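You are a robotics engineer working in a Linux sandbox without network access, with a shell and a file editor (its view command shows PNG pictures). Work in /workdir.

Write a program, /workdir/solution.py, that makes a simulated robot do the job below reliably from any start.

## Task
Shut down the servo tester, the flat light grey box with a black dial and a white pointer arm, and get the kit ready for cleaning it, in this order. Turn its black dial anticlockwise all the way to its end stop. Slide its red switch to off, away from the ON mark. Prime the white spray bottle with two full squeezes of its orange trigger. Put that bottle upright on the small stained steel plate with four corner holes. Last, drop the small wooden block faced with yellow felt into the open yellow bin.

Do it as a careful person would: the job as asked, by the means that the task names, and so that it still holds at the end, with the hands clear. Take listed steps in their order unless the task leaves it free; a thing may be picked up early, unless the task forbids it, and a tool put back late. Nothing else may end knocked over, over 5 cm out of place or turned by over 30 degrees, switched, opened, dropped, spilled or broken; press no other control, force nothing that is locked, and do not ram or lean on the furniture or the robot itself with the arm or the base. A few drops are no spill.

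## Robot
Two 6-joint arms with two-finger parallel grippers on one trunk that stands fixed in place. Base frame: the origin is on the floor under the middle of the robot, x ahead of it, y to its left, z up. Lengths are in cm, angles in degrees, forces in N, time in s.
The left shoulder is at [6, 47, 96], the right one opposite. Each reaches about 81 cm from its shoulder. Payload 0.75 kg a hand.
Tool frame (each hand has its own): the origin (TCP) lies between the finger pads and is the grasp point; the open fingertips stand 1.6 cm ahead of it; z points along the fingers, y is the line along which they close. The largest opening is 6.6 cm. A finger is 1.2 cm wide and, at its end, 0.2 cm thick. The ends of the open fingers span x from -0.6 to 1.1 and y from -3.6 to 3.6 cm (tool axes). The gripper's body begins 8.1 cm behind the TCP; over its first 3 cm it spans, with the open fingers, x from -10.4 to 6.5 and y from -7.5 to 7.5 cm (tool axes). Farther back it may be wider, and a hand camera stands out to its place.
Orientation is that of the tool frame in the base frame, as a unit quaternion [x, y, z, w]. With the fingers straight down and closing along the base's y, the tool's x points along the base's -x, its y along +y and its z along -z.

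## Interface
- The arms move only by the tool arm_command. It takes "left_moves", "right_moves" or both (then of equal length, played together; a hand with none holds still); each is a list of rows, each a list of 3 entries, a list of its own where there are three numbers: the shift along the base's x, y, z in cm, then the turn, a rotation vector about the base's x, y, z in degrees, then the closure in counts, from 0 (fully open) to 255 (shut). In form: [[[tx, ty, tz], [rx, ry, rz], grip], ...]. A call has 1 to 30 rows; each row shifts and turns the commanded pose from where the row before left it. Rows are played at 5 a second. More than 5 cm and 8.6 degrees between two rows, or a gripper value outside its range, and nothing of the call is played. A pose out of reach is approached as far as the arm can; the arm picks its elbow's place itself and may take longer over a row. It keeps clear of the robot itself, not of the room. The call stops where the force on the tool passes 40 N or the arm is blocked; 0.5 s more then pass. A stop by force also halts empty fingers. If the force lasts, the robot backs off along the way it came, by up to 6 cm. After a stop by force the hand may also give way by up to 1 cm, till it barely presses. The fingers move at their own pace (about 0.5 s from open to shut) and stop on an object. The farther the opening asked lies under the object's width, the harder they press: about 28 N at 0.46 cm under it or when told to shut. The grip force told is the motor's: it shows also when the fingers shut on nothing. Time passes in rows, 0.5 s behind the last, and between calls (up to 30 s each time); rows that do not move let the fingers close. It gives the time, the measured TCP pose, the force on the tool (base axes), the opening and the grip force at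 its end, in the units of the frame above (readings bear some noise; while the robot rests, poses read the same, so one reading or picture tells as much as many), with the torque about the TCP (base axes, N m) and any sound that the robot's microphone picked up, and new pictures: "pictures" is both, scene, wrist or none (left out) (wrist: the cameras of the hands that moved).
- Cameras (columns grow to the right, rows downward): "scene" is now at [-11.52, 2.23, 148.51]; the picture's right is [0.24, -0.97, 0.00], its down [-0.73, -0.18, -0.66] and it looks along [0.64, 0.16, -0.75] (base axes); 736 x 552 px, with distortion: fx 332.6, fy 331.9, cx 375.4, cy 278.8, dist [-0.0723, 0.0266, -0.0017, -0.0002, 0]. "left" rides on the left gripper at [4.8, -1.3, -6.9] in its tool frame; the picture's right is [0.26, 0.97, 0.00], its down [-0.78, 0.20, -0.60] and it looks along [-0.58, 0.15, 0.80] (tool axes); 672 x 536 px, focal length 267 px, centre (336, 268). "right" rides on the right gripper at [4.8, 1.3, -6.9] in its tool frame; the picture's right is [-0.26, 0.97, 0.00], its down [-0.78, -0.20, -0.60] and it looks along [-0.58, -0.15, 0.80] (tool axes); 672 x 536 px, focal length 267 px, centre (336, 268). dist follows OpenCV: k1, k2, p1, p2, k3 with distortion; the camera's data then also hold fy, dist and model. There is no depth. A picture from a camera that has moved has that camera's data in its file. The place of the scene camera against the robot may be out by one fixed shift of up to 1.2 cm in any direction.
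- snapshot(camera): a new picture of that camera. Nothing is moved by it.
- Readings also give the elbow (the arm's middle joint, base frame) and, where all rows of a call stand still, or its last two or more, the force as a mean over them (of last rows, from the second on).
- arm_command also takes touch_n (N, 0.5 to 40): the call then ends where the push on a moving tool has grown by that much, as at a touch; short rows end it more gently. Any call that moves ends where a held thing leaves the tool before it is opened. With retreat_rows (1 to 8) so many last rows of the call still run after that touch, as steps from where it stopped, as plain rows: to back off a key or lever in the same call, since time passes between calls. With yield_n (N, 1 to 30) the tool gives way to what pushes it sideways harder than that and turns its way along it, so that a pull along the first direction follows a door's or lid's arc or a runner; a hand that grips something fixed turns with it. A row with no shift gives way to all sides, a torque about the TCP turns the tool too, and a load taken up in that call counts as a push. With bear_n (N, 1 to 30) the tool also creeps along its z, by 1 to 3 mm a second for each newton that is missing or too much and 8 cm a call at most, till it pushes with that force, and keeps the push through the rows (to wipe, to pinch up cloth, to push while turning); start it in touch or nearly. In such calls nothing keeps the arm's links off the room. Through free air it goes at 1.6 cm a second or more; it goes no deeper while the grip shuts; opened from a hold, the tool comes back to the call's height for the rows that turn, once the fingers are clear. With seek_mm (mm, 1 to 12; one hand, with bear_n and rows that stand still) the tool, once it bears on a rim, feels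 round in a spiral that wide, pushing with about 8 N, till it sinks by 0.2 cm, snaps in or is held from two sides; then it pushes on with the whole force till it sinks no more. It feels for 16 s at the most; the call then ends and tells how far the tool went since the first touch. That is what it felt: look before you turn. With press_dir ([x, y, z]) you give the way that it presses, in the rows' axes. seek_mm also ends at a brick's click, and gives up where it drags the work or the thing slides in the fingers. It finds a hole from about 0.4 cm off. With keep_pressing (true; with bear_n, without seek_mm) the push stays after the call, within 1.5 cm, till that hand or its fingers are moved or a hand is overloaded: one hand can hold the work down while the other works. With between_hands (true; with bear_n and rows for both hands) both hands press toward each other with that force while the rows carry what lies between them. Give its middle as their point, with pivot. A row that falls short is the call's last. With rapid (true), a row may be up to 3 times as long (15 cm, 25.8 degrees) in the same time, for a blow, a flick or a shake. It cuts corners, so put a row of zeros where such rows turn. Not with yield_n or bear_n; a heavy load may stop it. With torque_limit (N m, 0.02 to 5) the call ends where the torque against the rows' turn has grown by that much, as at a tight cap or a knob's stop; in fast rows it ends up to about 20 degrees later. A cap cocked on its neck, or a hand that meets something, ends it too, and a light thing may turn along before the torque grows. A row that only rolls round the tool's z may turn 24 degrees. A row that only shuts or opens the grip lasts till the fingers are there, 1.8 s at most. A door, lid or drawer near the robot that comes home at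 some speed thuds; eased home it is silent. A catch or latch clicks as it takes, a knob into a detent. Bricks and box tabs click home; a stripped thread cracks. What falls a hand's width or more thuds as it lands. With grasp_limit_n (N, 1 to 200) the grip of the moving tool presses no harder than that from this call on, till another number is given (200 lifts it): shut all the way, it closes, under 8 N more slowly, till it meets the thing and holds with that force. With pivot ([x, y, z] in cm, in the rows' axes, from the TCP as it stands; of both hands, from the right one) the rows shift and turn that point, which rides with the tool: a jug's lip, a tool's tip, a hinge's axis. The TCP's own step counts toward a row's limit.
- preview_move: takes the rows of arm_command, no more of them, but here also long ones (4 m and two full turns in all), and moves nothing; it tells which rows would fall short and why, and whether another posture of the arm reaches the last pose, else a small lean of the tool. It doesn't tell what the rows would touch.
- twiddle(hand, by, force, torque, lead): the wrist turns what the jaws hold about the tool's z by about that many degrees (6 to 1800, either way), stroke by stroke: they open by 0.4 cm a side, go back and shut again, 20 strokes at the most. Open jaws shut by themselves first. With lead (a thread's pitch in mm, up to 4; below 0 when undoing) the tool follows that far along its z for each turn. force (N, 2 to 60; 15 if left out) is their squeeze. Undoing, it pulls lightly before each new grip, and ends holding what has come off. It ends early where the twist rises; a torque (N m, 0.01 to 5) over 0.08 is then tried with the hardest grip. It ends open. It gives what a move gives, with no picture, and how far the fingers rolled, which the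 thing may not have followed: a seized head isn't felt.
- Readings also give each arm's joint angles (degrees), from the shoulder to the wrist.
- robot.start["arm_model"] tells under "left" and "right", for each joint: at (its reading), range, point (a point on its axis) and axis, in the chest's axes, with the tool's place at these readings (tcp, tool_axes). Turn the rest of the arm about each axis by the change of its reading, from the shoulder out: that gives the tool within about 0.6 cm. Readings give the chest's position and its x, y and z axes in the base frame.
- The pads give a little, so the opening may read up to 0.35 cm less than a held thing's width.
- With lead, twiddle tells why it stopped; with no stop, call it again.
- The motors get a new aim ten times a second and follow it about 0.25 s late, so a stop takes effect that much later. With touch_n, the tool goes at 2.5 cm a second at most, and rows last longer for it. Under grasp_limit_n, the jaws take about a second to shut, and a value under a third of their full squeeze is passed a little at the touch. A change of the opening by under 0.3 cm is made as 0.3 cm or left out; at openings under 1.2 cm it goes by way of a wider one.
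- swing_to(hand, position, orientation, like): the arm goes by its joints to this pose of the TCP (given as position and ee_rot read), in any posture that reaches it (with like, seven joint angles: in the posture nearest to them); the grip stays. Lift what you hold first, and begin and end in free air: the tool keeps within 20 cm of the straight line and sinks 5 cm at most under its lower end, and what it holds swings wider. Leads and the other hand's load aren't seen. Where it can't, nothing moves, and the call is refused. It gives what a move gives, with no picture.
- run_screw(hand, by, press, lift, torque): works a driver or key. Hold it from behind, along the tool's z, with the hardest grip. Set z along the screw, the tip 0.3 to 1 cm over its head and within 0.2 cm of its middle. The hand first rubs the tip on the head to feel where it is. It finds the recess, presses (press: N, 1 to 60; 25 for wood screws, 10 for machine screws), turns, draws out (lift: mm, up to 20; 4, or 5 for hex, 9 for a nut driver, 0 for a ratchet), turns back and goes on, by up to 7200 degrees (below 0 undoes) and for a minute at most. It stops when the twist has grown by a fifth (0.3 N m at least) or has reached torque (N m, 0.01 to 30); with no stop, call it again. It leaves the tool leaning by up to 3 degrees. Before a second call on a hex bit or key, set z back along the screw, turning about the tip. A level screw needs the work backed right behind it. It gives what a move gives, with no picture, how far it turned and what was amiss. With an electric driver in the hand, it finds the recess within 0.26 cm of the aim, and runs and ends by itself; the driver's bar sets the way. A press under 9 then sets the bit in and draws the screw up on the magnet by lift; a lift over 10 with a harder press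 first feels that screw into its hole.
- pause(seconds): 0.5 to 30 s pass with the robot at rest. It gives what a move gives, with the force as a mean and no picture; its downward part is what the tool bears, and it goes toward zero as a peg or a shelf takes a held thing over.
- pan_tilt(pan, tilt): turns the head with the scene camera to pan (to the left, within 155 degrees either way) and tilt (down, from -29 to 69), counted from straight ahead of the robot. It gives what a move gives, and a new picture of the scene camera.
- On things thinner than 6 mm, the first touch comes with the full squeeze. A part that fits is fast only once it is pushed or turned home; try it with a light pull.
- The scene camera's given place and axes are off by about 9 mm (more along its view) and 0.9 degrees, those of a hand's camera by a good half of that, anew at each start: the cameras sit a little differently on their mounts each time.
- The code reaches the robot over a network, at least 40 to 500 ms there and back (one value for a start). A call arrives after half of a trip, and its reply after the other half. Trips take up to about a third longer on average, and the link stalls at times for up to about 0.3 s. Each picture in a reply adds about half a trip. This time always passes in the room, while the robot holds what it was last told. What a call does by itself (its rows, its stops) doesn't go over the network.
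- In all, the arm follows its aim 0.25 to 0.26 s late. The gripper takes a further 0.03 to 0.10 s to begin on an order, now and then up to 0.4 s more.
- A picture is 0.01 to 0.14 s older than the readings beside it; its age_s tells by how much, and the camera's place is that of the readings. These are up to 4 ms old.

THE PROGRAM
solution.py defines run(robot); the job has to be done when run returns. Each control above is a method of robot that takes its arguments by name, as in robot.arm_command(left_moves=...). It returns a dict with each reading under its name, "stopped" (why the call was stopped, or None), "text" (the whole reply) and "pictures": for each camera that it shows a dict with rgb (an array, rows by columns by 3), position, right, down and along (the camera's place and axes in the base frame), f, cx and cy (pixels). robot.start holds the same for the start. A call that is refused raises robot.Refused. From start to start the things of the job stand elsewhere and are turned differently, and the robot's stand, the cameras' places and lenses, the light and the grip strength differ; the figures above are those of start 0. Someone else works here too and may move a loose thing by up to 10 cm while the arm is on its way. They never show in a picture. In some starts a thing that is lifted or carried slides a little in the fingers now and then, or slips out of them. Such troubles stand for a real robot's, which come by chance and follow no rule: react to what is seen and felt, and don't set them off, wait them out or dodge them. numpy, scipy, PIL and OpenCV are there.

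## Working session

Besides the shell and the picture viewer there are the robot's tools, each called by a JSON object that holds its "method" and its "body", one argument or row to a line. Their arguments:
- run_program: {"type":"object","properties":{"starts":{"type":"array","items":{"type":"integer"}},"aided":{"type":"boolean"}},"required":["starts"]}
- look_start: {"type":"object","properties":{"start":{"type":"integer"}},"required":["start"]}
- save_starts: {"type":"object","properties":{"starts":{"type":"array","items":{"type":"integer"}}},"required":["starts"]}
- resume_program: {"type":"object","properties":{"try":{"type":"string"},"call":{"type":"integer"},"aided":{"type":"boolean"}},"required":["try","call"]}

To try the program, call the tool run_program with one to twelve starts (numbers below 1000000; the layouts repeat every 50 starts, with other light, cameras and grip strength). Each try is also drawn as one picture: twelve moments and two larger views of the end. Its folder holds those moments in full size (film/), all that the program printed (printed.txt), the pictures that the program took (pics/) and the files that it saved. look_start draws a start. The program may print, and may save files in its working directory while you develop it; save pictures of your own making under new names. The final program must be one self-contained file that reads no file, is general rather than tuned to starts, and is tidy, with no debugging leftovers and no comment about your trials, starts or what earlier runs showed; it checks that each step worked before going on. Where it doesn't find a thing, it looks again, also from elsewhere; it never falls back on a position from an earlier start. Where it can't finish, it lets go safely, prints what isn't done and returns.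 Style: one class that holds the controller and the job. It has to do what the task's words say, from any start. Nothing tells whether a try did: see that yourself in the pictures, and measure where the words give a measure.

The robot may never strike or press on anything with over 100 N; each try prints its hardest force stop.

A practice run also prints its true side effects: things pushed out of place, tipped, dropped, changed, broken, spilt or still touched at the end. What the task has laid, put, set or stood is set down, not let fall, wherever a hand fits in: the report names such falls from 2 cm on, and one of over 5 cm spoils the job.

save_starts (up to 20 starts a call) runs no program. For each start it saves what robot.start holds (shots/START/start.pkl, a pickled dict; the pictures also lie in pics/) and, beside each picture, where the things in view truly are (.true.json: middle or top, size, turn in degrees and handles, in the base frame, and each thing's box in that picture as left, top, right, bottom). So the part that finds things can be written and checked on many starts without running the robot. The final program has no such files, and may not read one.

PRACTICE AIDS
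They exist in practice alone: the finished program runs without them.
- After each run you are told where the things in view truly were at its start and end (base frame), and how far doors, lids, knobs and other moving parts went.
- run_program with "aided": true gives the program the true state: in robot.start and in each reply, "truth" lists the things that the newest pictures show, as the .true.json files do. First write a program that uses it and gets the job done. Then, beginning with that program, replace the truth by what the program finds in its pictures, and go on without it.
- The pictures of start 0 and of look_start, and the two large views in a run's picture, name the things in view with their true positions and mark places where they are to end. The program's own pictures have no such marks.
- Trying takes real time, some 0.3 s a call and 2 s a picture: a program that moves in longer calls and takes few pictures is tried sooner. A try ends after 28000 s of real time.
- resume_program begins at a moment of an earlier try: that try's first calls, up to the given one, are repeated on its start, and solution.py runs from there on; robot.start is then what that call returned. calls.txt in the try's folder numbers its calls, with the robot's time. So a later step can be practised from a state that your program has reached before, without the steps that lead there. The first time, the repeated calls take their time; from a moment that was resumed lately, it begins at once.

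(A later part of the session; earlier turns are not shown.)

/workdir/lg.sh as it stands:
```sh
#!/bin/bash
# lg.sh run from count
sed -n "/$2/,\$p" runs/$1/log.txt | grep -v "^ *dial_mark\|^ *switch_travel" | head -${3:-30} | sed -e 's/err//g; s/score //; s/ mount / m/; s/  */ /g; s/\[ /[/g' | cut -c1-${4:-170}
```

```bash
cd /workdir && for s in 1 3 4; do grep -n "load score" runs/016_start$s/log.txt | head -2; ls runs/016_start$s/pics | grep png | tr '\n' ' '; echo; done; cat mont.py
```

```text
58:140.6 [109]   load score 0.40 seen 0.67 [-0.12  0.    0.05  0.08  2.67  0.12]
76:228.7 [170]   load score 0.27 seen 0.79 [ 0.2   0.05  0.71  0.42 13.69 -0.23]
000_left.png 000_right.png 000_scene.png 004_scene.png 005_scene.png 010_right.png 014_right.png 016_right.png 027_right.png 034_scene.png 038_right.png 042_right.png 044_right.png 055_right.png 060_scene.png 066_right.png 069_right.png 071_right.png 088_scene.png 092_left.png 097_scene.png 101_left.png 111_right.png 114_right.png 117_right.png 129_right.png 140_scene.png 141_scene.png 142_scene.png 146_right.png 153_left.png 159_right.png 163_left.png 171_right.png 177_scene.png 178_scene.png 183_right.png 187_right.png 189_right.png 196_right.png 208_scene.png 209_scene.png 210_scene.png 211_scene.png 212_scene.png 213_scene.png 214_scene.png 219_left.png 222_left.png 225_left.png 235_left.png 236_left.png 240_left.png 246_left.png 
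52:151.1 [124]   load score 0.23 seen 0.45 [-0.05  0.06  0.1   0.08  1.06 -0.39]
66:189.0 [151]   load score 0.36 seen 0.87 [ 0.06  0.12 -0.08 -0.21  1.65  0.08]
000_left.png 000_right.png 000_scene.png 004_scene.png 005_scene.png 013_right.png 018_right.png 021_right.png 037_right.png 042_scene.png 049_right.png 052_right.png 055_right.png 073_right.png 080_scene.png 087_left.png 090_left.png 093_left.png 117_scene.png 121_left.png 131_right.png 134_right.png 136_right.png 146_right.png 156_scene.png 157_scene.png 161_left.png 165_left.png 167_left.png 176_left.png 177_left.png 180_left.png 185_left.png 
59:160.0 [121]   load score 0.43 seen 0.53 [-0.11 -0.03 -0.01 -0.29  1.53  0.82]
79:216.7 [163]   load score 0.48 seen 0.85 [-0.1  -0.11  0.04  0.31  5.36  0.02]
000_left.png 000_right.png 000_scene.png 004_scene.png 005_scene.png 013_right.png 016_right.png 018_right.png 032_right.png 037_scene.png 044_right.png 048_right.png 050_right.png 061_right.png 067_scene.png 073_right.png 076_right.png 078_right.png 096_scene.png 100_left.png 109_right.png 113_scene.png 117_left.png 125_right.png 129_right.png 131_right.png 143_right.png 152_scene.png 153_scene.png 158_left.png 162_left.png 167_scene.png 172_left.png 175_left.png 178_left.png 189_left.png 190_left.png 193_left.png 200_left.png 
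import sys,cv2,numpy as np
out=sys.argv[1]; cols=int(sys.argv[2]); sc=float(sys.argv[3]); fs=sys.argv[4:]
ims=[cv2.imread(f) for f in fs]
ims=[cv2.resize(i,None,fx=sc,fy=sc,interpolation=cv2.INTER_AREA if sc<1 else cv2.INTER_CUBIC) for i in ims]
h=max(i.shape[0] for i in ims); w=max(i.shape[1] for i in ims)
rows=(len(ims)+cols-1)//cols
M=np.zeros((rows*h,cols*w,3),np.uint8)
for k,i in enumerate(ims):
    r,c=divmod(k,cols); M[r*h:r*h+i.shape[0],c*w:c*w+i.shape[1]]=i
    cv2.putText(M,'/'.join(fs[k].replace('/pics','').split('/')[-2:])[:40],(c*w+3,r*h+14),0,0.45,(0,255,255),1)
cv2.imwrite(out,M)
```

```bash
cd /workdir && rm -f m.png && python mont.py m.png 3 0.7 runs/016_start1/pics/{129_right,196_right}.png runs/016_start3/pics/146_right.png runs/016_start4/pics/143_right.png runs/016_start3/pics/{176,180}_left.png
```

```text
(no output)
```

View /workdir/m.png

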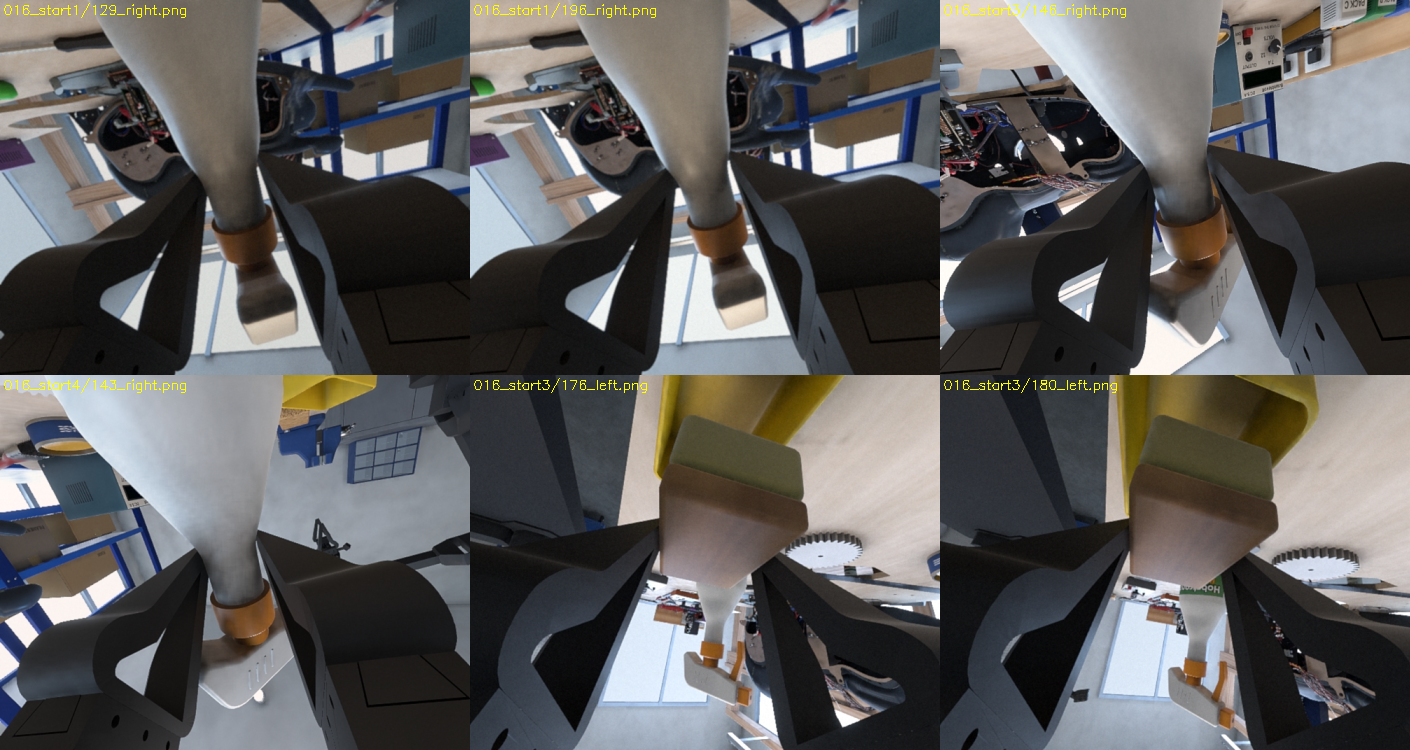

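```bash
cd /workdir && for s in 1 3 4; do echo == $s; ./lg.sh 016_start$s "== put the" 60 210 | grep "survey\|==\|->\|look plate"; done; rm -f m.png; python - <<'E'
import cv2,numpy as np
fs=['runs/016_start1/pics/140_scene.png','runs/016_start1/pics/208_scene.png','runs/016_start3/pics/156_scene.png','runs/016_start4/pics/152_scene.png']
ims=[cv2.resize(cv2.imread(f)[140:320,250:520],None,fx=2.5,fy=2.5,interpolation=cv2.INTER_CUBIC) for f in fs]
cv2.imwrite('m.png',np.vstack([np.hstack(ims[:2]),np.hstack(ims[2:])]))
E
```

```text
== 1
 96.2 [73] == put the bottle on the plate
 96.2 [74] survey 0.4s bottle 0.35 (-0.4 0.4 -0.1 y-3 t0) block 0.53 (2.0 0.7 0.0 y-2 t0) bin 0.52 (2.1 1.1 0.0 y-3 t0) tester 0.27 (-0.5 0.4 -0.2 y-2 t0) plate 0.27 (1.0 0.2 0.0 y-3 t0)
100.9 [78] look plate 0.74 seen 1.00 (-0.5 -0.1 0.0 y-2 t0) d [-0.25 1.51 0.03 1.42] skew [2.2 0. -2. ] m0.95
105.5 [81] == put the bottle on the plate
105.5 [82] survey 0.4s bottle 0.40 (-1.8 0.0 -0.1 y-3 t0) block 0.58 (0.5 0.4 0.0 y-2 t0) bin 0.49 (0.6 0.8 0.0 y-3 t0) tester 0.31 (-2.1 0.1 -0.2 y-2 t0) plate 0.26 (-0.6 -0.1 0.0 y-3 t0)
110.7 [86] look plate 0.75 seen 1.00 (-0.5 -0.2 0.0 y-2 t0) d [-0.14 -0.05 0.02 0.64] skew [2.3 0.1 -1.7] m0.95
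145.4 [112] -> False
155.7 [118] == put the bottle on the plate
189.2 [141] survey 7.2s bottle 0.18 (3.9 -0.9 0.0 y-2 t0) block 0.47 (1.9 0.3 0.0 y-2 t0) bin 0.45 (1.9 0.6 0.0 y-2 t0) tester 0.29 (-0.7 -0.2 -0.2 y-2 t0) plate 0.23 (0.8 -0.2 0.0 y-3 t0)
205.9 [151] == put the bottle on the plate
207.3 [153] survey 2.3s bottle 0.22 (-0.3 -0.1 0.0 y-2 t0) block 0.53 (-1.2 1.1 0.0 y-2 t0) bin 0.49 (-1.1 1.5 0.0 y-3 t0) tester 0.27 (-3.7 0.7 -0.2 y-2 t0) plate 0.25 (-2.2 0.5 0.0 y-3 t0)
233.9 [174] -> False
243.3 [179] == put the bottle on the plate
247.6 [182] survey 4.0s bottle 0.19 (-2.1 0.4 0.5 y-6 t0) block 0.55 (-2.1 1.2 0.0 y-2 t0) bin 0.46 (-2.0 1.5 0.0 y-3 t0) tester 0.27 (-4.6 0.8 -0.2 y-2 t0) plate 0.19 (-3.1 0.7 0.0 y-3 t0)
247.6 [182] -> True
247.6 [182] == drop the block into the bin
255.2 [186] survey 4.2s bottle 0.19 (-1.6 0.4 0.0 y-6 t0) block 0.57 (-2.1 1.2 0.0 y-3 t0) bin 0.48 (-2.0 1.5 0.0 y-3 t0) tester 0.25 (-4.6 0.8 -0.2 y-2 t0) plate 0.22 (-3.1 0.5 0.0 y-3 t0)
290.2 [216] -> True
== 3
119.7 [98] == put the bottle on the plate
119.7 [99] survey 1.0s bottle 0.37 (-1.1 -1.2 0.1 y-0 t0) block 0.61 (-1.3 -1.1 0.0 y0 t0) bin 0.45 (-1.9 -1.3 0.0 y1 t0) tester 0.25 (-1.1 -1.4 -0.1 y1 t0) plate 0.44 (-1.4 -1.0 0.0 y2 t0)
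124.8 [103] look plate 0.61 seen 1.00 (0.0 -0.0 -0.0 y-0 t0) d [0.95 -1.46 -0. -2.24] skew [1.6 -0.7 -0.6] m0.97
155.1 [127] -> False
162.6 [132] == put the bottle on the plate
162.6 [133] survey 2.2s bottle 0.38 (-0.7 0.4 0.5 y-1 t0) block 0.43 (-0.6 0.5 0.0 y1 t0) bin 0.40 (-1.0 0.3 0.0 y6 t0) tester 0.27 (-0.4 0.1 -0.1 y1 t0) plate 0.21 (-1.0 0.4 0.0 y-0 t0)
162.6 [133] -> True
162.6 [133] == drop the block into the bin
162.6 [134] survey 2.0s bottle 0.35 (-0.7 0.4 0.5 y-1 t0) block 0.43 (-0.6 0.4 0.0 y1 t0) bin 0.36 (-1.0 0.4 0.0 y7 t0) tester 0.30 (-0.4 0.1 -0.1 y1 t0) plate 0.20 (-1.0 0.4 0.0 y-0 t0)
197.2 [160] -> True
== 4
108.3 [79] == put the bottle on the plate
108.3 [80] survey 0.4s bottle 0.30 (1.4 -1.9 0.3 y1 t0) block 0.50 (2.2 -1.4 0.0 y-1 t0) bin 0.42 (2.2 -1.1 0.0 y-1 t0) tester 0.26 (1.4 -1.3 -0.1 y-1 t0) plate 0.37 (2.4 -1.3 0.0 y-1 t0)
113.3 [84] look plate 0.52 seen 0.99 (-0.3 0.8 0.2 y1 t0) d [-2.11 -2.72 0.23 1.91] skew [-0.7 0.2 0.3] m0.95
127.2 [94] == put the bottle on the plate
127.2 [95] survey 0.4s bottle 0.28 (-1.3 0.3 0.3 y1 t0) block 0.56 (-0.5 0.7 0.0 y-1 t0) bin 0.44 (-0.5 1.0 0.0 y-1 t0) tester 0.28 (-1.4 0.8 -0.1 y-1 t0) plate 0.38 (-0.5 0.7 0.2 y-1 t0)
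132.2 [99] look plate 0.63 seen 1.00 (-0.4 0.8 0.2 y1 t0) d [-0.05 0.16 0. 1.87] skew [-0.5 0.1 0.4] m0.95
164.2 [124] -> False
171.3 [128] == put the bottle on the plate
171.3 [129] survey 0.4s bottle 0.32 (2.0 -1.5 0.5 y-2 t0) block 0.49 (2.1 -1.0 0.0 y-1 t0) bin 0.47 (2.0 -0.7 0.0 y-1 t0) tester 0.22 (1.2 -0.8 -0.1 y-1 t0) plate 0.28 (1.5 -1.1 0.2 y-1 t0)
171.3 [129] -> True
171.3 [129] == drop the block into the bin
171.3 [130] survey 1.1s bottle 0.34 (2.0 -1.5 0.5 y-2 t0) block 0.45 (2.1 -1.0 0.0 y-1 t0) bin 0.52 (2.0 -0.7 0.0 y-1 t0) tester 0.26 (1.2 -0.8 -0.1 y-1 t0) plate 0.26 (4.2 -3.7 0.0 y90 t0)
190.2 [142] == drop the block into the bin
190.2 [143] survey 0.8s bottle 0.32 (0.8 0.4 0.5 y-1 t0) block 0.52 (0.7 0.8 0.0 y-0 t0) bin 0.48 (0.7 1.2 0.0 y-1 t0) tester 0.23 (-0.1 1.1 -0.1 y-1 t0) plate 0.23 (2.9 -1.7 0.0 y90 t0)
228.4 [173] -> True
```

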